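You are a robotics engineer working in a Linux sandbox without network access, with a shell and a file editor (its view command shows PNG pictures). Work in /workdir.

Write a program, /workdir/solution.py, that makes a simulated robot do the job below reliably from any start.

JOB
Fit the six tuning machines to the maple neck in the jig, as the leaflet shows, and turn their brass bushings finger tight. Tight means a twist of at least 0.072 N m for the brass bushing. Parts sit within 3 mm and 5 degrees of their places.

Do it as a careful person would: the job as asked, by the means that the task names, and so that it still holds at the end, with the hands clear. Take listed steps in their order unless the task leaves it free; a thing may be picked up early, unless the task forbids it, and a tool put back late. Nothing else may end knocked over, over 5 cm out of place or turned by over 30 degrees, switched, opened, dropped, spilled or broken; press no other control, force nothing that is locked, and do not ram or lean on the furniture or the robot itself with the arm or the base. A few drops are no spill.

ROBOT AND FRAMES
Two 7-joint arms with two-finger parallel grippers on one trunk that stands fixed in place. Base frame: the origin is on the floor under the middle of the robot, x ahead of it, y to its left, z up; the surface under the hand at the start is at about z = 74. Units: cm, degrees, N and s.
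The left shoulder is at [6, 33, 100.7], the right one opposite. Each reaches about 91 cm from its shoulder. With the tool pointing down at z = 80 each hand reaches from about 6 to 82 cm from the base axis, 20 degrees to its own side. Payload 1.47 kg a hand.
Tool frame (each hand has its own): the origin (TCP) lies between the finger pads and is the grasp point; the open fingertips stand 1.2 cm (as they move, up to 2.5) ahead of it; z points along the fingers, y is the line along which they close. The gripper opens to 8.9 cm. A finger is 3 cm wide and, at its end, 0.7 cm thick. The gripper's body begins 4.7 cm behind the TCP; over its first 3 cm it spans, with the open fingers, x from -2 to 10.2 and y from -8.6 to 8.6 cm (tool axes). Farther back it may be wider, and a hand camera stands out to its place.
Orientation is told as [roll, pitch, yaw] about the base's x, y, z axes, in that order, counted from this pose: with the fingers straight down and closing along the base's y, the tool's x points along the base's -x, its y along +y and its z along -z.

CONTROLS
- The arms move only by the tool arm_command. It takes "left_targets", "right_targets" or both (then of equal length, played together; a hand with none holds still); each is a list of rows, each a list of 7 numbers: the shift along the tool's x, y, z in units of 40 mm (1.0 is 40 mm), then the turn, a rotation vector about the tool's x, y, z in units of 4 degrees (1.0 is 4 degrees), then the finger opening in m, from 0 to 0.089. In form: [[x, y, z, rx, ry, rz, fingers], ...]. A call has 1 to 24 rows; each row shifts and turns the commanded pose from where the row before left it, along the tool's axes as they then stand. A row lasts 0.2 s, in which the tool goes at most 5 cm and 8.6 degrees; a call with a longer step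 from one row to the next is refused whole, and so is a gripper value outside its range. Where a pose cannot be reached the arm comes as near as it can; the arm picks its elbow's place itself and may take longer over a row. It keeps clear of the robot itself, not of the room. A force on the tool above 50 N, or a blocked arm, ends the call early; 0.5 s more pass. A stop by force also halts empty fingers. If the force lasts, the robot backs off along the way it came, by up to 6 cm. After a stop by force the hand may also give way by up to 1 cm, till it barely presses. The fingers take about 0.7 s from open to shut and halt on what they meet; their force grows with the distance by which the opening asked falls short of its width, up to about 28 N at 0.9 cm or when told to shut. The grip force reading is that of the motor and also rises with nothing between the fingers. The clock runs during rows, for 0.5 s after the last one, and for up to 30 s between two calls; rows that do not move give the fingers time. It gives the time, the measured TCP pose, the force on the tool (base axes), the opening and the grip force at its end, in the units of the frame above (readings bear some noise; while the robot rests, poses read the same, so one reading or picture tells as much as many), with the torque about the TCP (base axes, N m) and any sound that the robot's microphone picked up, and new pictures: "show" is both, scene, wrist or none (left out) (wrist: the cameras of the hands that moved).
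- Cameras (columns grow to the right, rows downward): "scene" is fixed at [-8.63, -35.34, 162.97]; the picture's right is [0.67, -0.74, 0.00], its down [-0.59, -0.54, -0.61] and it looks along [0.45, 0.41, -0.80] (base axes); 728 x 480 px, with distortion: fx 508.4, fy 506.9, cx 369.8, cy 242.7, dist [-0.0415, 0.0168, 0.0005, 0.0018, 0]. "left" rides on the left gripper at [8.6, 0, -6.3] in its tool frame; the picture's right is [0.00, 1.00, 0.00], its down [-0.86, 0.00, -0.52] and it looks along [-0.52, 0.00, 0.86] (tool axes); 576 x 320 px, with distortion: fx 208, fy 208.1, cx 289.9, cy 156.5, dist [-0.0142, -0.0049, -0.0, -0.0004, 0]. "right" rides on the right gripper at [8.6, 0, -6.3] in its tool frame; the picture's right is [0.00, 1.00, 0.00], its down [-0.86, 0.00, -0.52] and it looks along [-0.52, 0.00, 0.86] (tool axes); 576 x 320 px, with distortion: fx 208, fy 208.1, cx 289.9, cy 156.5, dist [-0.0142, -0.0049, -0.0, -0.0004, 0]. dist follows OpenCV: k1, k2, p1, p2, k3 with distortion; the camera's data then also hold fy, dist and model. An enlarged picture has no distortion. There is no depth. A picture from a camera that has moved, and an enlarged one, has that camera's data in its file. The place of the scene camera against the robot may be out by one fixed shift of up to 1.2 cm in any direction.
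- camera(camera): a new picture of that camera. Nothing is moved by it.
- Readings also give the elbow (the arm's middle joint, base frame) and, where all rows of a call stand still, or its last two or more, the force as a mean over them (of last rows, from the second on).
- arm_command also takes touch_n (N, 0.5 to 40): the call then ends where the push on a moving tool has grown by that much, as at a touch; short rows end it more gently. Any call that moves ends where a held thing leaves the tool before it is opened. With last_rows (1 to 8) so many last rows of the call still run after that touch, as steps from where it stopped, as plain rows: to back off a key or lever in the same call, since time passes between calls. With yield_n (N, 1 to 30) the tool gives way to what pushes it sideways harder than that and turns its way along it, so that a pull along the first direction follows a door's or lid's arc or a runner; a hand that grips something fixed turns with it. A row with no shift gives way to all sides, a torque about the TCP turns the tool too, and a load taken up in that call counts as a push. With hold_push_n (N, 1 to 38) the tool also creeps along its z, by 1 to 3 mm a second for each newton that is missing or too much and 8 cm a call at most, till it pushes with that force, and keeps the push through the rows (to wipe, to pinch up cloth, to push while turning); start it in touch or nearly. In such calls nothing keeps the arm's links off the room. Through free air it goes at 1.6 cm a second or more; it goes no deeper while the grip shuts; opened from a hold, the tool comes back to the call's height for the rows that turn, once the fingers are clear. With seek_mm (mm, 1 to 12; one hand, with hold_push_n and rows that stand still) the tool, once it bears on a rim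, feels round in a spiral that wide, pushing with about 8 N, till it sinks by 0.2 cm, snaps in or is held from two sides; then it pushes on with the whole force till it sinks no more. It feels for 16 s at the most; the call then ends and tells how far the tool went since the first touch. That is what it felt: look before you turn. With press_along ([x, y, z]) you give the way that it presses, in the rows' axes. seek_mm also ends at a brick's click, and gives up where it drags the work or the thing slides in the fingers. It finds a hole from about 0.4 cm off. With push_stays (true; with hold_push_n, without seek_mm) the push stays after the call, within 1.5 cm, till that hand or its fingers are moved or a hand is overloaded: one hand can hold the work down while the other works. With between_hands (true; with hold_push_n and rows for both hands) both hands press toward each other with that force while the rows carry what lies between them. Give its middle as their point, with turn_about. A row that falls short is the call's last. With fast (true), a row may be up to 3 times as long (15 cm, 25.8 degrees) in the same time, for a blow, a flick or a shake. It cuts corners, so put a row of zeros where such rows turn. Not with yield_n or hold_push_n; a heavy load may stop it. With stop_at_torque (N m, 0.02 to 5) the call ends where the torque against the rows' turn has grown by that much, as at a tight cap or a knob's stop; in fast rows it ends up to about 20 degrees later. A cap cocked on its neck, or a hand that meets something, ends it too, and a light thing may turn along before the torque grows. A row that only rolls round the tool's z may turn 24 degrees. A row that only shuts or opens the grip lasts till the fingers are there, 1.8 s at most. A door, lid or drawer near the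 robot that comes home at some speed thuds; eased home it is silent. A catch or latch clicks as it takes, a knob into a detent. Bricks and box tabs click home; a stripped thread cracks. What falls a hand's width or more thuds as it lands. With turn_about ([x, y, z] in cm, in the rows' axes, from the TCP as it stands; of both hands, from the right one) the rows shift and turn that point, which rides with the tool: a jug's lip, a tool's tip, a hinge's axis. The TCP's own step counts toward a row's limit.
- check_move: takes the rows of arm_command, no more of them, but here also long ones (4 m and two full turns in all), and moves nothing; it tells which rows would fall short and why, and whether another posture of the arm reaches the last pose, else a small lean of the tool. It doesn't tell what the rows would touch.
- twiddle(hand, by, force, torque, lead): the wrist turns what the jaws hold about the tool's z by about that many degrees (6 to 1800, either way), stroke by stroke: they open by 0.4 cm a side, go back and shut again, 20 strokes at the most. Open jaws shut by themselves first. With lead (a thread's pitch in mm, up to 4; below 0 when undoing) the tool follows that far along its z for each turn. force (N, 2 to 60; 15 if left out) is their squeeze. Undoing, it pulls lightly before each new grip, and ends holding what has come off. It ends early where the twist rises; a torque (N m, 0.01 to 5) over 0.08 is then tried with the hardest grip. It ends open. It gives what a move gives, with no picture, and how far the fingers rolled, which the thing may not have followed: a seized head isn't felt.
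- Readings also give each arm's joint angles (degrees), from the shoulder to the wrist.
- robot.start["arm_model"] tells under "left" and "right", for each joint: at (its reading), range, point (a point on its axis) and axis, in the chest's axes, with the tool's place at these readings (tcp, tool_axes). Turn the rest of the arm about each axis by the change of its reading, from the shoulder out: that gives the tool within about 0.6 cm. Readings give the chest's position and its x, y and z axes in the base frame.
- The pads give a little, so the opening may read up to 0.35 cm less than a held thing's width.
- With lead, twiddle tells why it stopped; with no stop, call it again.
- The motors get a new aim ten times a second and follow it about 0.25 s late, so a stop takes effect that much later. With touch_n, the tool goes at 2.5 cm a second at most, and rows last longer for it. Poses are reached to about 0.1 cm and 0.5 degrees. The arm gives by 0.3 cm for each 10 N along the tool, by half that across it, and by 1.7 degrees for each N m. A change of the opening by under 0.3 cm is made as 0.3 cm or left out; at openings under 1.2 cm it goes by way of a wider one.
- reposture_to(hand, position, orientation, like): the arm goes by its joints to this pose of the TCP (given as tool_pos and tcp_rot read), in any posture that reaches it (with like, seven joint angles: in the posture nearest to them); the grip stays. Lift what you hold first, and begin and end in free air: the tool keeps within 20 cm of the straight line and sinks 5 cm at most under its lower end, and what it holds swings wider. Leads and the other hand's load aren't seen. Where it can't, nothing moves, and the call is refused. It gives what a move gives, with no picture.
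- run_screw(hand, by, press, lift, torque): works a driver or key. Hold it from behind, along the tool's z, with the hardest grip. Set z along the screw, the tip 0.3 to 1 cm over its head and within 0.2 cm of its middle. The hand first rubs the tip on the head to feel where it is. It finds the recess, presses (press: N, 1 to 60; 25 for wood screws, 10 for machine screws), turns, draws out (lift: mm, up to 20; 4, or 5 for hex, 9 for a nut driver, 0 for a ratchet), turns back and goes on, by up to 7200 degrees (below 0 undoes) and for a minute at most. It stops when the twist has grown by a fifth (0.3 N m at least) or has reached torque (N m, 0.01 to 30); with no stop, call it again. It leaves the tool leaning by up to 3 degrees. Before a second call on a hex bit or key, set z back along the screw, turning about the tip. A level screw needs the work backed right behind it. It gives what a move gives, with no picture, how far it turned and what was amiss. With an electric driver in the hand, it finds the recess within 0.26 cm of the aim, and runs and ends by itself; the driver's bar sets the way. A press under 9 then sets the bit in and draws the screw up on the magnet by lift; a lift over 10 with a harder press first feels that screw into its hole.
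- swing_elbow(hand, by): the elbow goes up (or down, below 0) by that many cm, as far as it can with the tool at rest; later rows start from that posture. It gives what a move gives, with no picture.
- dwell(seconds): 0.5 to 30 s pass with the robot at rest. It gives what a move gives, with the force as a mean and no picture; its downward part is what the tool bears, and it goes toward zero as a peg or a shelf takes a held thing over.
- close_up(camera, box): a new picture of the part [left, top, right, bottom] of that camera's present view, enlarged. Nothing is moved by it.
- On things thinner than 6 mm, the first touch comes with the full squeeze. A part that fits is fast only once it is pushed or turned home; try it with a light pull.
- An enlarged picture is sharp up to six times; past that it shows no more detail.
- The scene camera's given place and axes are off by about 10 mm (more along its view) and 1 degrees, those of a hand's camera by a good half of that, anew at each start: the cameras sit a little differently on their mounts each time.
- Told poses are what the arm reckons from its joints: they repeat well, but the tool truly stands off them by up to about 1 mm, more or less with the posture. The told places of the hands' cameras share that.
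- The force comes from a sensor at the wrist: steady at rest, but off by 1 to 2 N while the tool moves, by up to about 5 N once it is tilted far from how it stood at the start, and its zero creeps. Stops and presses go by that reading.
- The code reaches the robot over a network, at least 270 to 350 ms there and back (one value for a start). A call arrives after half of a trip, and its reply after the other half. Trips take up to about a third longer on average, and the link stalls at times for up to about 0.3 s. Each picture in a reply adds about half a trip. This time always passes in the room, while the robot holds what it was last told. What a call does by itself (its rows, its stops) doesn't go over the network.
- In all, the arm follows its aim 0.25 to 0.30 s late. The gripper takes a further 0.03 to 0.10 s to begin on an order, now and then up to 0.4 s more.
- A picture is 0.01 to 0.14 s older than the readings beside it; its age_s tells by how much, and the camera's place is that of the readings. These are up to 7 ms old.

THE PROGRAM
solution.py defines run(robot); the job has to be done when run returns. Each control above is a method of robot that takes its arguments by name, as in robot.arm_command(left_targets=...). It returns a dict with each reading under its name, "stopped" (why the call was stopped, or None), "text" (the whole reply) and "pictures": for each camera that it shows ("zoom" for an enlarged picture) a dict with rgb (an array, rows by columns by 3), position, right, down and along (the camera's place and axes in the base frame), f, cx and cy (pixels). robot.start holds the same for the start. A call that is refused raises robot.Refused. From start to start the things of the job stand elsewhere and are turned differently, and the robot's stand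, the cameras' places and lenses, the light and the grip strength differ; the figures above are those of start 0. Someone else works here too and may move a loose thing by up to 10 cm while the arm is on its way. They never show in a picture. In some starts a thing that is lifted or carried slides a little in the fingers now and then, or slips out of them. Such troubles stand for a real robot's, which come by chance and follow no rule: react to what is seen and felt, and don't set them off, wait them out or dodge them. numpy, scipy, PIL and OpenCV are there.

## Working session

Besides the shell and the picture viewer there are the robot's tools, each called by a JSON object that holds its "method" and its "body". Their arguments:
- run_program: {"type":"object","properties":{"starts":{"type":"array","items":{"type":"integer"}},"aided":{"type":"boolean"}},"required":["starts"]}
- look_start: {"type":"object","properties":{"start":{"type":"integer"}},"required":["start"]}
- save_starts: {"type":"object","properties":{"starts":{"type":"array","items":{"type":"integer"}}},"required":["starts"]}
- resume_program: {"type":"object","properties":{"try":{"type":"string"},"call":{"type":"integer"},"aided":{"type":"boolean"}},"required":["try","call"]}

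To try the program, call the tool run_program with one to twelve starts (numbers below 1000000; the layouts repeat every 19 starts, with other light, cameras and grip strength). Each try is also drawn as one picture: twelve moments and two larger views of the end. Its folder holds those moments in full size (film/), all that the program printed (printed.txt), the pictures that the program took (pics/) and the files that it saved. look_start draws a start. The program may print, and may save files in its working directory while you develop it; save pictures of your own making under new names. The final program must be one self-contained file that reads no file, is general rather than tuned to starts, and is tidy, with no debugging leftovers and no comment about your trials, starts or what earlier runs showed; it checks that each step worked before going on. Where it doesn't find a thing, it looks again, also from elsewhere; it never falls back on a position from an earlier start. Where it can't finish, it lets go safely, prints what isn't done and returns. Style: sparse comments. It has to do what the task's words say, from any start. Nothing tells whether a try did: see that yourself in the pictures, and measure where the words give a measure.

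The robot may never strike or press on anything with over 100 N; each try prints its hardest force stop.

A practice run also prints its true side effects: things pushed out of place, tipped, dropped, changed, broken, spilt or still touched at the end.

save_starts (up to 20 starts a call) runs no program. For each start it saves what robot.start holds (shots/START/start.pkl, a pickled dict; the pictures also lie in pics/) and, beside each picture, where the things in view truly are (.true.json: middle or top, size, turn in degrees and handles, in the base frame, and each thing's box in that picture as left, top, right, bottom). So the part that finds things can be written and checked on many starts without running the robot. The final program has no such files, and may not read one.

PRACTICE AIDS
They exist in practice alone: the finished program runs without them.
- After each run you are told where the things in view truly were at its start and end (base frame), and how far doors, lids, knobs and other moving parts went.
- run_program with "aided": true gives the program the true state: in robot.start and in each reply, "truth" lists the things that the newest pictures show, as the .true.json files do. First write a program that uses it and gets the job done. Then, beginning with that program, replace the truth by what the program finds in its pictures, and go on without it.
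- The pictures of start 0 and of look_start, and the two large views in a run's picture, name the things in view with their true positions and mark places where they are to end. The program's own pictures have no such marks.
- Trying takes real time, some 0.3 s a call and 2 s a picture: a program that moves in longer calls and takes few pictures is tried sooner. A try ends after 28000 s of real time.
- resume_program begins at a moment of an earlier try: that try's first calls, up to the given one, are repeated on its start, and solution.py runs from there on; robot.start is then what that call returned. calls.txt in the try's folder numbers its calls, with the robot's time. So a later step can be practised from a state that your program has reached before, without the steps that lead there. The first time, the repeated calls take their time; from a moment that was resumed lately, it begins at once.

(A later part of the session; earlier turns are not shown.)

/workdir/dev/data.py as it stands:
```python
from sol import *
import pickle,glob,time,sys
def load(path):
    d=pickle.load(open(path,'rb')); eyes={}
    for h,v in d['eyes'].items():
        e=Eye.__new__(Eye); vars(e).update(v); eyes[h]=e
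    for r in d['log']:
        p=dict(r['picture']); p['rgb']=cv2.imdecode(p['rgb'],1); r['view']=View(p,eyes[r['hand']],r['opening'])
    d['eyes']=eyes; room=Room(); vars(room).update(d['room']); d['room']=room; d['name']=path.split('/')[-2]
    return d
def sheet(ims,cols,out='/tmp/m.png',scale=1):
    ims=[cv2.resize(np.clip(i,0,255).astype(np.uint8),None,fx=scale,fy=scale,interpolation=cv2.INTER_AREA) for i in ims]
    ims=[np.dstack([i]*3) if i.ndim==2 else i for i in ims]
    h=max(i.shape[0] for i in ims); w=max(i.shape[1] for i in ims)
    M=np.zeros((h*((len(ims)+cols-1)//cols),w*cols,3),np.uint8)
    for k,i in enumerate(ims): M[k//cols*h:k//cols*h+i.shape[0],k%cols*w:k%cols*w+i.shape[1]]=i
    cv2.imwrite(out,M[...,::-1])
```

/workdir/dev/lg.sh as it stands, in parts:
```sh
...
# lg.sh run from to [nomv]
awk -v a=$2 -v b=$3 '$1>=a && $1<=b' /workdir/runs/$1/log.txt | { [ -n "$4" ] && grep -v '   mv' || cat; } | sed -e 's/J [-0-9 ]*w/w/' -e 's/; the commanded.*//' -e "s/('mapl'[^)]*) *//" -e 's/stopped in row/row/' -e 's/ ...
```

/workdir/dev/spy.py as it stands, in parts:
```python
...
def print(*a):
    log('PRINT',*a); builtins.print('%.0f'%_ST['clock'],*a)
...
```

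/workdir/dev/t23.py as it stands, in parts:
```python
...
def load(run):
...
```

```bash
cd /workdir && sed -n 544,582p runs/040_start315/log.txt | sed 's/J [-0-9 ]*w/w/; s/ M \[[^]]*\]//' | cut -c1-190; echo ...; sed -n 724,840p runs/040_start315/log.txt | sed 's/J [-0-9 ]*w/w/; s/ M \[[^]]*\]//' | cut -c1-170
```

```text
 874   identify bushing [103, 104] 0.98 [ 40.77 -22.71  74.09] y150.6 t0.4 foot 74.09
 877    mv r [ 40.73 -22.7   79.9 ] [-111.8   -0.3   -0.1] u51 w 2.31 F [-0.5, -0.1, -0.2] miss [-0.04 -0.   -0.08] 
 877   pic 105 pick
 877   fit pick [105] 1.00 [ 40.76 -22.73  74.08] y151.2 t0.0 d [-0.01 -0.03 -0.  ] [-0.   0.   0.7]
 879    mv r [ 40.77 -22.72  79.34] [-111.3   -0.3    0. ] u52 w 2.31 F [0.0, -0.3, 0.0] miss [0.01 0.01 0.06] 
 881    mv r [ 40.73 -22.71  76.98] [-111.2    0.3    0.1] u53 w 2.31 F [0.1, -0.4, 0.2] miss [-0.03  0.02  0.  ] 
 882    mv r [ 40.83 -22.76  77.01] [-111.2    0.3    0.1] u53 w 1.44 F [0.4, -0.2, 0.7] miss [ 0.09 -0.04  0.03] 
 883    mv r [ 40.76 -22.69  81.22] [-111.2    0.3    0.1] u53 w 1.44 F [0.0, -0.3, 0.0] miss [-0.03  0.05  0.03] 
 887    mv r [46.55  1.9  84.68] [-82.7   0.2   0.3] u57 w 1.23 F [0.1, -1.0, 0.2] miss [ 0.09 -0.04 -0.13] 
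 887   pic 106 start_bushing
 887   fit gauge [106] 0.34 [46.44  2.08 81.74] y179.4 t0.3 d [ 0.16 -0.07  0.  ] [-0.   0.1  0.4]
 887   fit gauge [106] 0.38 [46.5   1.94 81.54] y179.0 t2.4 d [-0.03 -0.03  0.  ] [-0.   2.6  0.8]
 887   fit gauge [106] 0.39 [46.65  2.13 81.15] y173.4 t7.1 d [0.07 0.14 0.  ] [0.1 7.2 6.5]
 887   fit gauge [106] 0.34 [46.47  1.86 80.63] y177.7 t4.6 d [ 0.   -0.07  0.11] [-0.  -4.4  2.1]
 887 PRINT the bushing does not sit in the fingers as it should; trying again
 889    mv r [46.59  1.91 87.72] [-82.7   0.1   0.4] u56 w 1.23 F [0.1, -0.4, -0.2] miss [0.04 0.01 0.04] 
 893    mv r [ 44.52 -18.91  79.  ] [-100.    -0.1   -0.1] u60 w 1.23 F [0.6, -1.0, 0.0] miss [-0.01  0.07 -0.01] 
 896    mv r [ 44.54 -18.91  76.72] [-100.    -0.1   -0.1] u60 w 1.23 F [0.0, -0.2, 0.0] miss [ 0.01  0.07 -0.04] 
 897    mv r [ 44.54 -18.91  76.73] [-100.    -0.1   -0.1] u60 w 2.28 F [0.1, -0.3, 0.2] miss [ 0.01  0.04 -0.01] 
 898    mv r [ 44.5  -18.98  80.73] [-99.9  -0.1   0. ] u60 w 2.28 F [0.2, 0.0, -0.2] miss [-0.04 -0.05 -0.01] 
 898 STEP fit_bushing (3,) call 445 real 905
 901    mv r [ 42.99 -18.27  85.3 ] [-29.9   0.1   0. ] u129 w 2.28 F [-0.1, -0.4, -0.2] miss [-0.02  0.01  0.02] 
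 901   pic 107 inspect
 905    mv r [ 44.94 -17.34  85.32] [-110.1    0.1    0. ] u48 w 2.28 F [0.1, -0.3, -0.1] miss [ 0.04 -0.03  0.04] 
 905   pic 108 inspect
 905   identify bushing [107, 108] 0.12 [ 45.66 -19.41  77.79] y-112.5 t57.1 foot 77.43
 905 PRINT a bushing is not where it was; trying again
 905 STEP fit_bushing (3,) call 449 real 919
 918    mv r [ 44.79 -20.79  91.29] [89.7  0.1  0. ] u-108 w 2.28 F [0.4, -0.8, -0.2] miss [-0.04 -0.03 -0.09] 
 918   pic 109 glances
 924    mv r [ 43.32 -18.46  91.37] [-78.5  -0.1  -0.1] u80 w 2.28 F [0.5, -0.7, -0.3] miss [0.01 0.   0.  ] 
 927    mv r [ 42.79 -17.72  91.33] [-14.9   0.    0. ] u143 w 2.28 F [0.4, -0.6, -0.4] miss [-0.03 -0.03 -0.05] 
 927   pic 110 glances
 929    mv r [39.9  -9.35 85.38] [-16.6   0.1  -0.1] u129 w 2.28 F [0.6, -0.5, -0.1] miss [ 0.09  0.04 -0.04] 
 929   pic 111 inspect
 932    mv r [ 41.15 -10.21  85.57] [-96.8  12.3   0.2] u71 w 2.28 F [0.2, -0.5, 0.1] miss [-0.01  0.02  0.04] 
 932   pic 112 inspect
 932   identify bushing [111, 112] 0.80 [40.58 -9.68 75.06] y92.6 t105.5 foot 74.04
 938    mv r [ 44.24 -17.1   91.4 ] [-90.    0.2  -0.1] u68 w 2.28 F [0.2, -0.6, 0.7] miss [ 0.   -0.02  0.02] 
...
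1216   identify bushing [129, 130] 0.76 [40.55 -9.67 75.12] y93.9 t104.0 foot 74.12
1229    mv r [ 41.08 -10.52  79.77] [-109.8   -0.1    0.1] u37 w 2.31 F [0.3, -0.8, -0.1] miss [-0.04 -0.02 -0.01] 
1229   pic 131 pick
1231    mv r [ 41.12 -10.49  79.08] [-109.8    0.     0.1] u37 w 2.31 F [0.3, -0.8, -0.1] miss [ 0.    0.01 -0.  ] 
1233    mv r [ 41.11 -10.53  76.77] [-110.3   -0.1    0.1] u37 w 2.31 F [0.4, -0.8, 0.1] miss [-0.01 -0.03 -0.01] 
1234    mv r [ 41.17 -10.44  76.82] [-110.3    0.     0.1] u37 w 1.8 F [0.5, -1.1, 0.6] miss [0.06 0.08 0.04] 
1235    mv r [ 41.13 -10.55  80.99] [-110.3   -0.1    0.1] u37 w 1.8 F [0.4, -0.9, -0.3] miss [-0.01 -0.07 -0.01] 
1238    mv r [ 44.71 -19.34  78.91] [-60.2 -11.7  -0.1] u73 w 1.8 F [0.5, -1.0, -0.2] miss [-0.05  0.03 -0.08] 
1241    mv r [ 44.78 -19.31  77.04] [-59.7 -11.7  -0.1] u71 w 1.8 F [0.9, -0.9, 0.6] miss [0.02 0.06 0.3 ] ["stopped in row 12 (right hand): the force on the tool changed
1243    mv r [ 44.78 -19.31  77.04] [-59.7 -11.7  -0.1] u71 w 2.28 F [0.8, -0.9, 0.1] miss [0. 0. 0.] 
1244    mv r [ 44.73 -19.31  81.02] [-59.7 -11.7  -0. ] u76 w 2.28 F [0.4, -0.8, -0.2] miss [-0.05 -0.   -0.02] 
1246    mv r [ 42.98 -18.22  85.51] [-29.8  -0.4   0.1] u128 w 2.28 F [0.5, -1.0, -0.1] miss [-0.04  0.06 -0.  ] 
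1246   pic 132 inspect
1250    mv r [ 44.95 -17.35  85.49] [-110.     0.     0.2] u48 w 2.28 F [0.7, -1.0, -0.2] miss [ 0.04 -0.04 -0.02] 
1250   pic 133 inspect
1250   identify bushing [132, 133] 0.99 [ 44.   -19.68  74.93] y129.6 t99.5 foot 74.00
1258    mv r [ 44.83 -18.68  79.98] [-128.4   -0.3   -0.2] u31 w 2.28 F [0.1, -1.1, 0.3] miss [-0.04 -0.1  -0.01] 
1258   pic 134 pick
1258   fit pick [134] 0.99 [ 44.01 -19.66  75.01] y129.5 t99.5 d [ 0.02  0.02 -0.  ] [-0.   0.  -0.2]
1260    mv r [ 44.92 -18.5   79.31] [-128.7   -0.2   -0.1] u31 w 2.28 F [0.4, -0.7, 0.1] miss [0.03 0.06 0.02] 
1262    mv r [ 44.83 -18.59  76.94] [-128.7    0.2    0.2] u31 w 2.28 F [0.2, -0.9, 0.2] miss [-0.06 -0.03 -0.05] 
1263    mv r [ 44.84 -18.59  77.03] [-128.7    0.3    0.2] u31 w 1.44 F [0.3, -0.8, 0.0] miss [-0.02 -0.02  0.07] 
1264    mv r [ 44.83 -18.6   81.2 ] [-128.7    0.2    0.2] u31 w 1.44 F [0.4, -1.0, -0.1] miss [-0.02 -0.02  0.  ] 
1266    mv r [ 44.5  -19.28  79.02] [-90.2  20.3  -0.2] u120 w 1.44 F [0.3, -0.6, -0.7] miss [-0.03  0.02 -0.03] 
1270    mv r [ 44.47 -19.28  77.04] [-89.5  20.    0.2] u125 w 1.44 F [0.6, -1.0, -0.1] miss [-0.06  0.02  0.24] ["stopped in row 12 (right hand): the force on the tool c
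1271    mv r [ 44.46 -19.28  77.04] [-89.5  20.    0.2] u125 w 2.37 F [0.4, -0.9, -0.3] miss [-0.01  0.    0.  ] 
1273    mv r [ 44.49 -19.25  81.07] [-89.5  20.    0.2] u116 w 2.37 F [0.1, -1.0, -0.2] miss [0.02 0.03 0.03] 
1275    mv r [ 42.98 -18.27  85.37] [-30.1   0.1  -0.3] u128 w 2.37 F [0.4, -1.0, -0.4] miss [ 0.03  0.06 -0.05] 
1275   pic 135 inspect
1279    mv r [ 44.88 -17.31  85.4 ] [-110.    -0.1   -0.1] u48 w 2.37 F [0.9, -0.3, 0.0] miss [ 0.04  0.05 -0.02] 
1279   pic 136 inspect
1279   identify bushing [135, 136] 0.92 [ 44.5  -19.62  74.97] y167.2 t100.5 foot 74.02
1287    mv r [ 44.5  -18.31  79.91] [-89.2 -10.   -0.2] u53 w 2.37 F [0.5, -0.8, 0.3] miss [ 0.01  0.04 -0.05] 
1287   pic 137 pick
1287   fit pick [137] 0.98 [ 44.51 -19.57  75.02] y167.0 t100.5 d [ 0.01  0.05 -0.  ] [ 0.  -0.  -0.2]
1289    mv r [ 44.55 -18.36  79.24] [-89.8  -9.9   0. ] u52 w 2.37 F [0.3, -0.9, 0.1] miss [ 0.05 -0.07 -0.02] 
1291    mv r [ 44.52 -18.32  76.92] [-89.8  -9.9   0. ] u50 w 2.37 F [0.7, -0.6, 0.2] miss [ 0.02 -0.03 -0.04] 
1292    mv r [ 44.53 -18.3   76.92] [-89.7  -9.9   0. ] u50 w 1.44 F [0.7, -0.6, 0.1] miss [ 0.02  0.01 -0.02] 
1294    mv r [ 44.52 -18.24  81.17] [-89.8  -9.9   0. ] u53 w 1.44 F [0.7, -0.8, 0.1] miss [-0.    0.06  0.04] 
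1295    mv r [ 44.45 -19.31  78.89] [-99.8  10.    0.3] u85 w 1.44 F [0.2, -0.8, -0.1] miss [-0.01  0.03 -0.03] 
1299    mv r [ 44.53 -19.35  76.91] [-99.8  10.1   0.3] u89 w 1.44 F [0.3, -1.2, 0.5] miss [ 0.07 -0.01  0.24] ["stopped in row 12 (right hand): the force on the tool cha
1300    mv r [ 44.52 -19.35  76.91] [-99.9  10.1   0.3] u89 w 2.37 F [0.3, -1.5, 0.2] miss [-0.01  0.    0.  ] 
1302    mv r [ 44.56 -19.35  80.95] [-100.     9.8    0. ] u82 w 2.37 F [0.2, -0.7, 0.0] miss [ 0.04 -0.    0.04] 
1304    mv r [ 43.06 -18.3   85.41] [-30.1   0.    0. ] u128 w 2.37 F [0.3, -1.0, -0.4] miss [-0.02  0.05 -0.01] 
1304   pic 138 inspect
1308    mv r [ 44.96 -17.32  85.41] [-110.3    0.    -0.1] u48 w 2.37 F [0.3, -0.9, -0.2] miss [-0.01  0.06 -0.01] 
1308   pic 139 inspect
1308   identify bushing [138, 139] 0.97 [ 44.5  -19.61  75.01] y171.0 t100.2 foot 74.07
1316    mv r [ 44.78 -18.37  79.91] [-99.9 -10.   -0.1] u44 w 2.37 F [0.5, -0.9, -0.3] miss [ 0.05 -0.01 -0.04] 
1316   pic 140 pick
1316   fit pick [140] 1.00 [ 44.51 -19.58  75.02] y171.2 t100.2 d [ 0.    0.04 -0.  ] [ 0.  -0.   0.2]
1318    mv r [ 44.67 -18.33  79.29] [-100.   -10.    -0.1] u44 w 2.37 F [0.3, -1.2, 0.0] miss [-0.06 -0.01  0.04] 
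1319    mv r [ 44.73 -18.4   76.88] [-100.   -10.    -0.1] u43 w 2.37 F [0.4, -0.9, 0.3] miss [ 0.   -0.08 -0.07] 
1321    mv r [ 44.75 -18.39  76.9 ] [-100.   -10.    -0.1] u43 w 1.44 F [0.3, -1.1, 0.4] miss [ 0.02 -0.03 -0.02] 
1322    mv r [ 44.71 -18.39  81.16] [-100.   -10.    -0.1] u45 w 1.44 F [1.3, -0.9, -0.1] miss [-0.03 -0.02  0.05] 
1324    mv r [ 44.41 -19.33  78.84] [-110.     8.     0.2] u69 w 1.44 F [-0.2, -0.7, -0.3] miss [ 0.   -0.02 -0.06] 
1327    mv r [ 44.49 -19.26  76.88] [-109.9    8.     0.2] u71 w 1.44 F [0.5, -0.9, 0.0] miss [0.08 0.05 0.23] ["stopped in row 12 (right hand): the force on the tool cha
1328    mv r [ 44.49 -19.26  76.88] [-109.9    8.     0.2] u71 w 2.37 F [0.3, -0.8, -0.1] miss [0. 0. 0.] 
1330    mv r [ 44.45 -19.2   80.8 ] [-109.9    8.     0.2] u66 w 2.37 F [0.3, -1.0, -0.5] miss [-0.04  0.06 -0.08] 
1333    mv r [ 43.07 -18.32  85.42] [-29.8   0.    0. ] u129 w 2.37 F [0.2, -0.9, 0.0] miss [-0.02 -0.02  0.01] 
1333   pic 141 inspect
1337    mv r [ 44.99 -17.37  85.49] [-110.    0.    0.] u48 w 2.37 F [0.4, -0.9, -0.1] miss [ 0.01 -0.04  0.08] 
1337   pic 142 inspect
1337   identify bushing [141, 142] 0.93 [ 44.4  -19.57  74.94] y160.6 t99.3 foot 74.01
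1350    mv r [ 44.86 -18.26  80.03] [-110.8   -0.2   -0.3] u49 w 2.37 F [0.1, -1.0, 0.1] miss [-0.03 -0.01  0.04] 
1350   pic 143 pick
1350   fit pick [143] 1.00 [ 44.42 -19.53  75.  ] y161.0 t99.3 d [ 0.02  0.04 -0.  ] [-0.   0.   0.4]
1352    mv r [ 44.88 -18.23  79.28] [-110.3   -0.2   -0.2] u49 w 2.37 F [0.1, -1.2, 0.4] miss [-0.03 -0.02 -0.01] 
1354    mv r [ 44.88 -18.19  76.95] [-110.3    0.2    0.3] u49 w 2.37 F [0.4, -1.0, 0.2] miss [-0.03  0.02 -0.04] 
1355    mv r [ 44.88 -18.19  76.96] [-110.3    0.2    0.3] u49 w 1.44 F [0.4, -1.2, 0.3] miss [-0.01  0.01 -0.01] 
1357    mv r [ 44.91 -18.21  81.23] [-110.3    0.2    0.3] u49 w 1.44 F [0.1, -1.3, 0.2] miss [ 0.02 -0.02  0.07] 
1358    mv r [ 44.61 -19.13  79.03] [-90.   18.3   0.1] u115 w 1.44 F [0.3, -1.4, -0.3] miss [0.08 0.02 0.01] 
1362    mv r [ 44.53 -19.17  77.  ] [-90.1  17.9  -0.2] u119 w 1.44 F [-0.1, -1.3, -0.1] miss [ 0.   -0.02  0.23] ["stopped in row 12 (right hand): the force on the tool 
1363    mv r [ 44.53 -19.17  77.  ] [-90.1  17.9  -0.2] u119 w 2.37 F [0.1, -1.3, -0.2] miss [0. 0. 0.] 
1364    mv r [ 44.55 -19.18  81.  ] [-90.1  17.9  -0.2] u110 w 2.37 F [0.1, -1.3, 0.0] miss [ 0.02 -0.01  0.  ] 
1367    mv r [ 42.95 -18.4   85.37] [-29.9  -0.1  -0. ] u128 w 2.37 F [0.3, -1.0, -0.2] miss [-0.05 -0.03 -0.04] 
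1367   pic 144 inspect
1370    mv r [ 44.9  -17.43  85.37] [-110.1   -0.1    0.1] u48 w 2.37 F [0.1, -1.1, -0.3] miss [ 0.01 -0.02 -0.04] 
1370   pic 145 inspect
1370   identify bushing [144, 145] 0.94 [ 44.53 -19.69  74.96] y-179.8 t102.1 foot 73.99
1379    mv r [ 44.57 -17.78  79.99] [-90.5   0.   -0.2] u68 w 2.37 F [0.0, -0.9, 0.0] miss [0.03 0.06 0.  ] 
1379   pic 146 pick
1379   fit pick [146] 0.97 [ 44.51 -19.66  75.05] y-179.6 t102.1 d [-0.02  0.03 -0.  ] [ 0.  -0.   0.2]
1381    mv r [ 44.57 -17.75  79.31] [-90.1   0.   -0.2] u68 w 2.37 F [0.4, -1.0, 0.1] miss [0.05 0.06 0.03] 
1382    mv r [ 44.53 -17.81  77.02] [-90.1   0.   -0.2] u69 w 2.37 F [0.1, -1.0, -0.1] miss [ 0.01 -0.    0.04] 
1384    mv r [ 44.51 -17.82  77.04] [-90.1   0.   -0.1] u68 w 1.44 F [-0.2, -1.1, 0.0] miss [-0.01 -0.01  0.04] 
1385    mv r [ 44.48 -17.91  81.17] [-90.1   0.1   0. ] u69 w 1.44 F [0.4, -0.6, 0.0] miss [-0.04 -0.1  -0.05] 
1387    mv r [ 44.62 -19.26  79.15] [-80.2  32.4   0.2] u142 w 1.44 F [-0.2, -0.7, -0.6] miss [ 0.03  0.08 -0.04] 
1390    mv r [ 44.67 -19.32  77.19] [-80.2  32.    0.2] u145 w 1.44 F [-0.3, -0.8, 0.2] miss [0.08 0.02 0.25] ["stopped in row 12 (right hand): the force on the tool chan
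1392    mv r [ 44.66 -19.32  77.19] [-80.2  32.    0.2] u145 w 2.37 F [-0.2, -0.8, 0.0] miss [-0.01  0.    0.  ] 
1393    mv r [ 44.64 -19.34  81.17] [-79.7  31.8   0.4] u139 w 2.37 F [0.2, -1.3, 0.0] miss [-0.02 -0.02 -0.02] 
1393 PRINT a bushing would not stand upright; trying again
1394    mv r [ 44.63 -19.33  81.14] [-79.7  31.9   0.3] u139 w 2.37 F [0.2, -1.2, -0.3] miss [-0.02  0.   -0.04] 
1396    mv r [ 44.61 -19.32  85.57] [-79.7  31.9   0.3] u132 w 2.37 F [-0.1, -0.8, -0.3] miss [-0.02  0.01  0.07] 
1396 STEP fit_bushing (5,) call 665 real 1448
1399    mv r [ 43.11 -18.28  85.44] [-30.1  -0.1  -0.2] u128 w 2.37 F [0.4, -0.9, -0.4] miss [0.02 0.04 0.02] 
1399   pic 147 inspect
1402    mv r [ 44.95 -17.33  85.42] [-110.2    0.    -0.2] u48 w 2.37 F [0.2, -0.9, -0.1] miss [-0.03  0.02  0.  ] 
1402   pic 148 inspect
1402   identify bushing [147, 148] 0.96 [ 44.78 -19.81  74.47] y-172.1 t70.9 foot 74.01
1411    mv r [ 44.39 -18.02  79.99] [-80.3   0.2  -0. ] u79 w 2.37 F [-0.1, -1.3, -0.2] miss [-0.08 -0.01  0.02] 
1411   pic 149 pick
1411   fit pick [149] 0.98 [ 44.76 -19.73  74.53] y-172.1 t70.9 d [-0.02  0.07 -0.  ] [ 0. -0.  0.]
1412    mv r [ 44.47 -17.91  79.31] [-80.2   0.2   0.1] u79 w 2.37 F [0.3, -1.1, -0.1] miss [0.02 0.03 0.04] 
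1414    mv r [ 44.44 -17.96  76.95] [-80.2  -0.2  -0.2] u78 w 2.37 F [0.3, -0.8, 0.0] miss [-0.01 -0.02 -0.02] 
1416    mv r [ 44.45 -17.95  76.96] [-80.2  -0.2  -0.2] u78 w 1.44 F [0.3, -1.1, 0.2] miss [0.01 0.   0.  ] 
1417    mv r [ 44.43 -17.93  81.21] [-80.1  -0.2   0. ] u78 w 1.44 F [0.4, -1.2, -0.2] miss [-0.02  0.02  0.05] 
1420    mv r [ 57.76 -19.39  79.06] [-53.7  55.8   0.1] u147 w 1.44 F [-0.3, -1.3, -0.1] miss [0.09 0.02 0.02] 
1423    mv r [ 57.68 -19.32  77.06] [-53.6  55.8   0.2] u148 w 1.44 F [-0.1, -0.6, 0.5] miss [0.01 0.09 0.27] ["stopped in row 12 (right hand): the force on the tool chan
1424    mv r [ 57.67 -19.33  77.06] [-54.1  55.8   0.2] u148 w 2.37 F [-0.3, -0.8, 0.1] miss [-0.01 -0.01  0.  ] 
1426    mv r [ 57.67 -19.37  81.07] [-54.1  55.8   0.2] u146 w 2.37 F [-0.3, -0.8, -0.1] miss [-0.   -0.05  0.01] 
1429    mv r [ 55.48 -17.52  85.68] [-33.6   0.3   0.1] u129 w 2.37 F [0.2, -0.9, -0.4] miss [-0.    0.06  0.01] 
1429   pic 150 inspect
1433    mv r [ 57.49 -16.84  85.69] [-114.3    0.1   -0.2] u49 w 2.37 F [0.6, -1.0, 0.0] miss [ 0.06 -0.1   0.02] 
1433   pic 151 inspect
1433   identify bushing [150, 151] 0.98 [ 57.11 -18.49  74.04] y148.7 t0.3 foot 74.04
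1436    mv r [ 57.13 -18.48  79.97] [-90.9  -0.3   0.1] u73 w 2.37 F [0.5, -1.2, 0.0] miss [ 0.03  0.01 -0.01] 
```

```bash
cd /workdir && cat src/g_parts.py | sed -n 1,130p
```

```text
# ---------------------------------------------------------------- the small parts

def resting(shape, down):
    """The pose of a thing that lies on a level plane with that side of it down."""
    T = swing(unit(np.array(down, float)) + (1e-6, 0, 0), -UP)
    return shift(0, 0, -foot(shape, T)) @ T


def foot(shape, T):
    return carry(T, np.vstack(shape))[:, 2].min()


def outline_marks(shape, index, eye, kind, spacing):
    """Marks on the outline of one of a thing's solids, where the others leave it free."""
    marks = marks_on(silhouette(shape[index], eye), kind, spacing)
    for other in shape[:index] + shape[index + 1:]:
        marks = marks[~covered(marks[:, :3], other, eye)]
    return marks


class Tuner:
    name = "tuning machine"
    shape = [KEY] + CHROME
    anchor, middle, handle = KEY.mean(0), np.array([0.2, 1.3, 1.2]), np.array([0, 0, 2.95])
    radius, seed_size, step, spins = 4.0, (0.42, 1.2, 5.5), 10, (0,)
    opening, widths = 1.8, (0.4, 1.0)
    bites, tilts, recovery = ((2.95, 0.62), (2.95, 0.82), (2.2, 0.6)), (0, 90, 135, 180), 36
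    sides = [(1, 0, 0), (-1, 0, 0), (0, -1, 0), (0, -1, 0.25), (1, -0.2, 0.27), (-1, 0.15, 0.27), (0, 0.8, 0.8)]
    rests = [np.eye(4)] + [resting([KEY] + CHROME, side) for side in sides]
    leanings = [resting([KEY] + CHROME, heading(137.5 * k) * np.sqrt(1 - z * z) + z * UP)
                for k, z in enumerate(np.linspace(-0.98, 0.9, 64))]

    @staticmethod
    def signal(view):
        """High where the picture is not red like the table, dark like the jig or yellow like wood and brass."""
        tints, light = tint(view), blur(view.rgb[..., 1], 0.8) + 8
        return (np.clip(tints[..., 0], 0, 0.5) * np.clip(2 * light / np.percentile(light, 30) - 2, 0, 1)
                * np.clip((0.16 - tints[..., 1]) / 0.08, 0, 1)).astype(np.float32)

    @staticmethod
    def seeds(view):
        tints, light = tint(view), blur(view.rgb[..., 1], 1.0)
        table = np.median(light[like_table(tints)]) if like_table(tints).any() else 60
        return (tints[..., 0] > 0.3) & (tints[..., 1] < 0.095) & (light > 1.1 * table)

    @staticmethod
    def paint(T):
        """Chrome shows the table on its sides."""
        case, post, stem = (carry(T, solid) for solid in CHROME)
        top = case[case[:, 2] > case[:, 2].max() - 0.6]
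        return [(case, 0.2), (stem, 0.7), (top, 0.9), (carry(T, KEY), 1.0), (post, 0.9 - 0.45 * T[2, 2] ** 2)]

    @staticmethod
    def marks(eye):
        marks = [outline_marks(Tuner.shape, 0, eye, LIGHT_INSIDE, 0.16)]
        if eye[2] > POST_TOP + 3:
            face = marks_on(at_height(CASE, 1.2), ANY_EDGE, 0.25, 0.08)
            marks += [face[~covered(face[:, :3], CHROME[1], eye, 0.15)],
                      marks_on(ring(0.205, POST_TOP), ANY_EDGE, 0.08)]
        else:
            marks += [outline_marks(Tuner.shape, k, eye, ANY_EDGE, 0.25) for k in (1, 2)]
        return np.vstack(marks)


class Bushing:
    name = "bushing"
    shape = BRASS
    anchor = middle = handle = np.array([0, 0, 0.92])
    radius, seed_size, step, spins = 1.5, (0.3, 0.7, 3.8), 45, (0, 20, 40)
    opening, widths = 2.3, (0.7, 1.85)
    bites, tilts, recovery = ((0.92, 0.35), (0.92, 0.7)), (0, 71, 109, 180), 16
    rests = [resting(BRASS, side) for side in ((0, 0, -1), (0, 0, 1), (0, -1, -0.35), (0, -1, 0.35))]
    leanings = [resting(BRASS, (0, -1, z)) for z in (-3, -1.3, -0.7, 0, 0.7, 1.3, 3)]

    @staticmethod
    def signal(view):
        return np.clip(tint(view)[..., 1], 0.2, 0.7)

    @staticmethod
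    def seeds(view):
        return ndimage.binary_fill_holes(tint(view)[..., 1] > 0.47)

    @staticmethod
    def paint(T):
        return [(carry(T, solid), 1.0) for solid in BRASS]

    @staticmethod
    def marks(eye):
        marks = [outline_marks(BRASS, k, eye, YELLOW_INSIDE, 0.09) for k in range(3)]
        rise = unit(eye)[2]
        if abs(rise) > 0.35:
            marks.append(marks_on(ring(0.31, BUSHING_TOP if rise > 0 else 0), ANY_EDGE, 0.08))
            marks.append(marks_on(HEXAGON if rise > 0 else ring(0.43, 0), ANY_EDGE, 0.12, 0.06 if rise > 0 else 0))
        return np.vstack(marks)


SURE, INSPECTED = 0.72, 2.0


class Part:
    """A thing at a known pose; score says how surely it was seen, place is the number of its post once it is fitted."""

    def __init__(self, kind, pose, score=0.0):
        self.kind, self.score, self.home, self.place = kind, score, pose, None
        self.failures, self.failed_holds = 0, []
        self.put(pose)

    def put(self, pose):
        self.pose, self.solids = pose, solids_of(self.kind.shape, pose)
        self.anchor, self.middle = carry(pose, self.kind.anchor), carry(pose, self.kind.middle)


def sightings(view, kind, known=()):
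    """Directions from the camera to the patches that may be such a part, other than the known ones."""
    core, least, most = kind.seed_size
    eye = spot(view.camera)
    scale = view.picture["f"] / (eye[2] - TABLE - 1) * abs(view.camera[2, 2])
    disc = cv2.getStructuringElement(cv2.MORPH_ELLIPSE, (int(core * scale) * 2 + 1,) * 2)
    _, _, stats, middles = cv2.connectedComponentsWithStats(
        cv2.morphologyEx(kind.seeds(view).astype(np.uint8), cv2.MORPH_OPEN, disc))
    rays = []
    for area, middle in zip(stats[1:, 4], middles[1:]):
        ray = view.ray(middle)
        point = level_point(eye, ray, TABLE + 1)
        size = area / view.scale(point) ** 2 * (ray @ view.camera[:3, 2])
        if (ray[2] < -0.3 and least < size < most and view.shows(point, 0.5)
                and not any(part.solids[0].hides(point, eye, 0.4) for part in known)):
            rays.append(ray)
    return rays
```

```bash
cd /workdir && grep -n -B9 -A12 "PRINT the bushing does not sit" runs/040_start326/log.txt | sed 's/J [-0-9 ]*w/w/; s/ M \[[^]]*\]//' | cut -c1-170; cat dev/t21.py; n=$(grep -B5 "PRINT the bushing does not sit" runs/040_start326/log.txt | grep pic | awk '{print $3}'); python3 dev/show.py 040_start315 106 1.2 1; cp /tmp/m.png /tmp/m1.png; python3 dev/show.py 040_start326 $n 1.2 1; python3 -c "
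import cv2,numpy as np
a,b=cv2.imread('/tmp/m1.png'),cv2.imread('/tmp/m.png'); cv2.imwrite('/tmp/m.png',np.hstack([a,cv2.resize(b,a.shape[1::-1])]))"
```

```text
658-1127    mv r [ 57.73 -18.32  76.96] [-110.8    0.    -0.3] u54 w 2.32 F [-0.1, 0.2, -0.5] miss [ 0.04 -0.04  0.02] 
659-1128    mv r [ 57.72 -18.31  76.98] [-110.8    0.    -0.3] u54 w 1.44 F [-0.1, 0.2, -0.4] miss [ 0.01 -0.01  0.03] 
660-1130    mv r [ 57.65 -18.3   81.14] [-110.8    0.    -0.3] u54 w 1.44 F [-0.8, 0.1, -0.3] miss [-0.06  0.   -0.02] 
661-1133    mv r [61.54  6.9  84.85] [-89.9  -0.2   0.2] u54 w 1.2 F [-0.3, -0.1, -0.5] miss [ 0.12 -0.08  0.07] 
662-1133   pic 126 start_bushing
663-1133   fit gauge [126] 0.00 [61.49  7.04 81.84] y105.0 t0.4 d [0. 0. 0.] [ 0. -0. -0.]
664-1133   fit gauge [126] 0.28 [61.52  7.22 81.24] y109.9 t10.8 d [0.   0.03 0.42] [ 0.  10.9 -4.6]
665-1133   fit gauge [126] 0.27 [61.52  7.16 81.12] y113.7 t10.9 d [-0.05  0.04  0.13] [ 0.  11.  -8.4]
666-1133   fit gauge [126] 0.21 [61.59  6.95 80.99] y98.7 t5.7 d [-0.    0.1  -0.15] [ 0.1 -5.6  6.3]
667:1133 PRINT the bushing does not sit in the fingers as it should; trying again
668-1136    mv r [61.46  7.   87.91] [-89.8  -0.1   0.1] u54 w 1.2 F [0.0, 0.1, -0.3] miss [-0.08  0.1   0.06] 
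669-1140    mv r [ 58.61 -13.77  78.95] [-109.8   -0.2    0. ] u50 w 1.2 F [-0.1, 0.3, -0.3] miss [-0.02  0.1  -0.03] 
670-1143    mv r [ 58.64 -13.83  76.67] [-109.9    0.3    0. ] u50 w 1.2 F [0.0, 0.2, -0.4] miss [ 0.01  0.04 -0.06] 
671-1144    mv r [ 58.65 -13.83  76.7 ] [-109.9    0.3    0. ] u50 w 2.32 F [0.3, 0.3, -0.6] miss [ 0.01  0.02 -0.  ] 
672-1146    mv r [ 58.6  -13.9   80.67] [-110.     0.3    0. ] u50 w 2.32 F [0.3, 0.2, -0.7] miss [-0.04 -0.06 -0.03] 
673-1146 STEP fit_bushing (3,) call 536 real 1166
674-1149    mv r [ 57.69 -13.74  84.16] [-30.    0.    0.1] u130 w 2.32 F [-0.4, 0.6, -0.3] miss [-0.05  0.02 -0.06] 
675-1149   pic 127 inspect
676-1152    mv r [ 58.63 -12.89  84.19] [-110.3    0.1   -0.1] u49 w 2.32 F [-0.2, 0.5, -0.6] miss [ 0.09  0.   -0.03] 
677-1152   pic 128 inspect
678-1152   identify bushing [127, 128] 0.82 [ 57.66 -14.    74.46] y45.5 t71.3 foot 74.00
679-1163    mv r [ 58.98 -15.29  79.9 ] [137.6   0.    0. ] u-61 w 2.32 F [0.2, 0.3, -0.2] miss [-0.02 -0.06 -0.03] 
import sys; sys.path.insert(0,'/workdir/dev')
from mock import *
import time
exec(open('/workdir/dev/spy.py').read().split('import io,base64,zlib')[1].split('STOP_AT=None')[0].join(['import io,base64,zlib','']))
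import glob,re
run=sys.argv[1]; m,job=setup(int(run.split('start')[1])%19)
f=sorted(glob.glob(f'/workdir/runs/{run}/state_*.txt'),key=lambda s:int(re.findall(r'\d+',s)[-1]))[1]
job.room=thaw(open(f).read())['room']
for p in job.room.parts: p.failed_holds=[]
for a in job.arms: a.room=job.room; a.jig=job.room.jig; a.park()
COM={Tuner:np.array([0.09,0.7,0.78]),Bushing:np.array([0,0,0.88])}
def settle(kind,T):
    pts=np.vstack(kind.shape)-COM[kind]; R=attitude(T); h=lambda R:-carry(R,pts)[:,2].min()
    for step in (2,0.5):
        while True:
            c=[turn(step*heading(a))@R for a in range(0,360,10)]; b=min(c,key=h)
            if h(b)<h(R)-1e-6: R=b
            else: break
    P=shift(carry(T,COM[kind])-carry(R,COM[kind]))@R
    return shift(0,0,job.room.jig[2,3]-foot(kind.shape,P))@P
rng=np.random.default_rng(int(sys.argv[2])); only=sys.argv[4] if len(sys.argv)>4 else 'tb'
homes=[p for p in job.room.parts if p.score>0.7 and p.kind.name[0] in only]
print(run,spot(job.room.jig).round())
for trial in range(int(sys.argv[3])):
    h=homes[rng.integers(len(homes))]; kind=h.kind; keep=list(job.room.parts)
    job.room.parts=[p for p in keep if p is not h and (kind is Tuner or p.kind is Bushing)]
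    for k in range(100):
        T=np.eye(4); T[:3,:3]=Rotation.random(random_state=rng.integers(1e6)).as_matrix()
        p=Part(kind,settle(kind,shift(h.middle+rng.normal(0,5,3))@T))
        if tilt(p.pose)>30 and job.room.inside(p.middle)>1 and min(s.distance(carry(p.pose,np.vstack(kind.shape))).min() for s in job.room.solids())>0.1: break
    job.room.parts.append(p); out=[kind.name[0],str(p.middle[:2].round())]; t=time.time()
    for k in range(6):
        out.append('%.0f'%tilt(p.pose))
        if tilt(p.pose)<25: break
        H=job.best_hold(p,righting_holds(p),0.05,250,lambda arm,grip:job.free_place(arm,p,grip) is not None)
        if not H: out.append('NONE'); break
        g=inv(H[1])@p.pose; D=job.free_place(H[0],p,g); hd=carry(g,kind.handle)
        out.append('(%s %s %.0f>%.0f t%.0f @%.0f,%.0f)'%(H[0].name[0],'key' if abs(hd[1])>1 else '%.2f'%hd[0],tool_angles(H[1])[1],tool_angles(D)[1],tilt(D@g),*spot(D)[:2]))
        p.put(settle(kind,D@g))
    print(*out,'%.0fs'%(time.time()-t),flush=True); job.room.parts=keep
```

View /tmp/m.png

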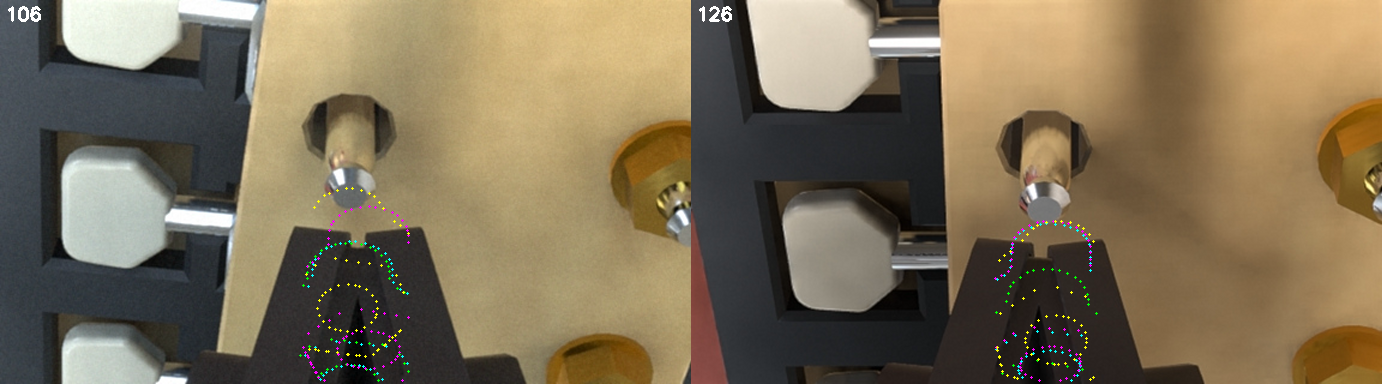

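```bash
cd /workdir && cat > /tmp/v.py <<'EOF'
import pickle,cv2,numpy as np,sys
def get(run,ns):
    f=open(f'/workdir/runs/{run}/pics.pkl','rb'); out={}
    while True:
        try: r=pickle.load(f)
        except EOFError: break
        if r.get('n') in ns: out[r['n']]=(cv2.imdecode(r['picture']['rgb'],1)[...,::-1],r['opening'],r['who'])
    return out
a=get('040_start315',range(96,107)); b=get('040_start326',range(115,127))
print({k:v[1:] for k,v in a.items()},{k:v[1:] for k,v in b.items()})
na=[k for k,v in a.items() if v[2][-1]=='start_bushing']; nb=[k for k,v in b.items() if v[2][-1]=='start_bushing']
ims=[a[na[0]][0],a[106][0],b[nb[0]][0],b[126][0]]
ims=[cv2.resize((255*(im/255.)**0.6).astype(np.uint8),(720,400)) for im in ims]
cv2.imwrite('/tmp/m.png',np.vstack([np.hstack(ims[:2]),np.hstack(ims[2:])]))
EOF
python3 /tmp/v.py
```

```text
{96: (2.31, ['fit_bushing', 'tighten', 'sight_bushing']), 97: (2.31, ['fetch', 'confirm', 'inspect']), 98: (2.31, ['fetch', 'confirm', 'inspect']), 99: (2.31, ['fit_bushing', 'start_bushing', 'fetch', 'pick']), 100: (1.44, ['persist_spy', 'fit_bushing', 'start_bushing']), 101: (2.37, ['fit_bushing', 'tighten', 'sight_bushing']), 102: (2.31, ['fit_bushing', 'tighten', 'sight_bushing']), 103: (2.31, ['fetch', 'confirm', 'inspect']), 104: (2.31, ['fetch', 'confirm', 'inspect']), 105: (2.31, ['fit_bushing', 'start_bushing', 'fetch', 'pick']), 106: (1.23, ['persist_spy', 'fit_bushing', 'start_bushing'])} {115: (2.37, ['fit_bushing', 'tighten', 'sight_bushing']), 116: (2.32, ['fit_bushing', 'tighten', 'sight_bushing']), 117: (2.32, ['fetch', 'confirm', 'inspect']), 118: (2.32, ['fetch', 'confirm', 'inspect']), 119: (2.32, ['fit_bushing', 'start_bushing', 'fetch', 'pick']), 120: (1.44, ['persist_spy', 'fit_bushing', 'start_bushing']), 121: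 (2.37, ['fit_bushing', 'tighten', 'sight_bushing']), 122: (2.32, ['fit_bushing', 'tighten', 'sight_bushing']), 123: (2.32, ['fetch', 'confirm', 'inspect']), 124: (2.32, ['fetch', 'confirm', 'inspect']), 125: (2.32, ['fit_bushing', 'start_bushing', 'fetch', 'pick']), 126: (1.2, ['persist_spy', 'fit_bushing', 'start_bushing'])}
```

View /tmp/m.png

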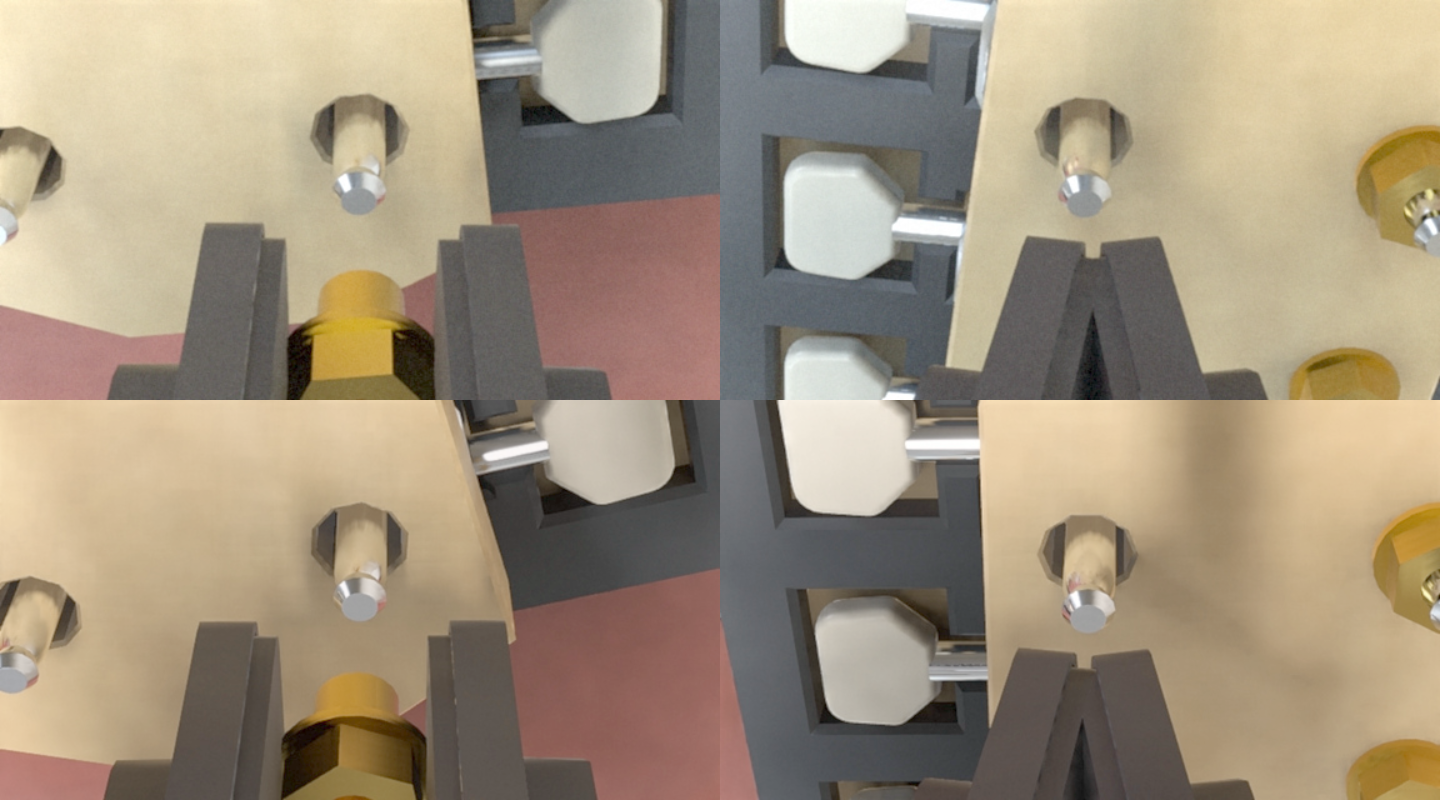

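```bash
cd /workdir && wc -l src/*.py && grep -n "tilts\|recovery\|basins" src/*.py dev/t2[123].py
```

```text
  105 src/a_base.py
   71 src/b_shapes.py
  296 src/c_view.py
   31 src/d_jig.py
  142 src/e_room.py
  320 src/f_arm.py
   39 src/g_neck.py
  242 src/g_parts.py
  189 src/j_scout.py
  218 src/k_handle.py
  338 src/l_job.py
 1991 total
src/g_parts.py:27:    bites, tilts, recovery = ((2.95, 0.62), (2.95, 0.82), (2.2, 0.6)), (0, 90, 135, 180), 36
src/g_parts.py:71:    bites, tilts, recovery = ((0.92, 0.35), (0.92, 0.7)), (0, 71, 109, 180), 16
src/k_handle.py:25:    rest = min(angle for angle in kind.tilts if angle > tilt(pose) - kind.recovery)
src/k_handle.py:138:        again = down if tilt(pose) < kind.recovery else again
```

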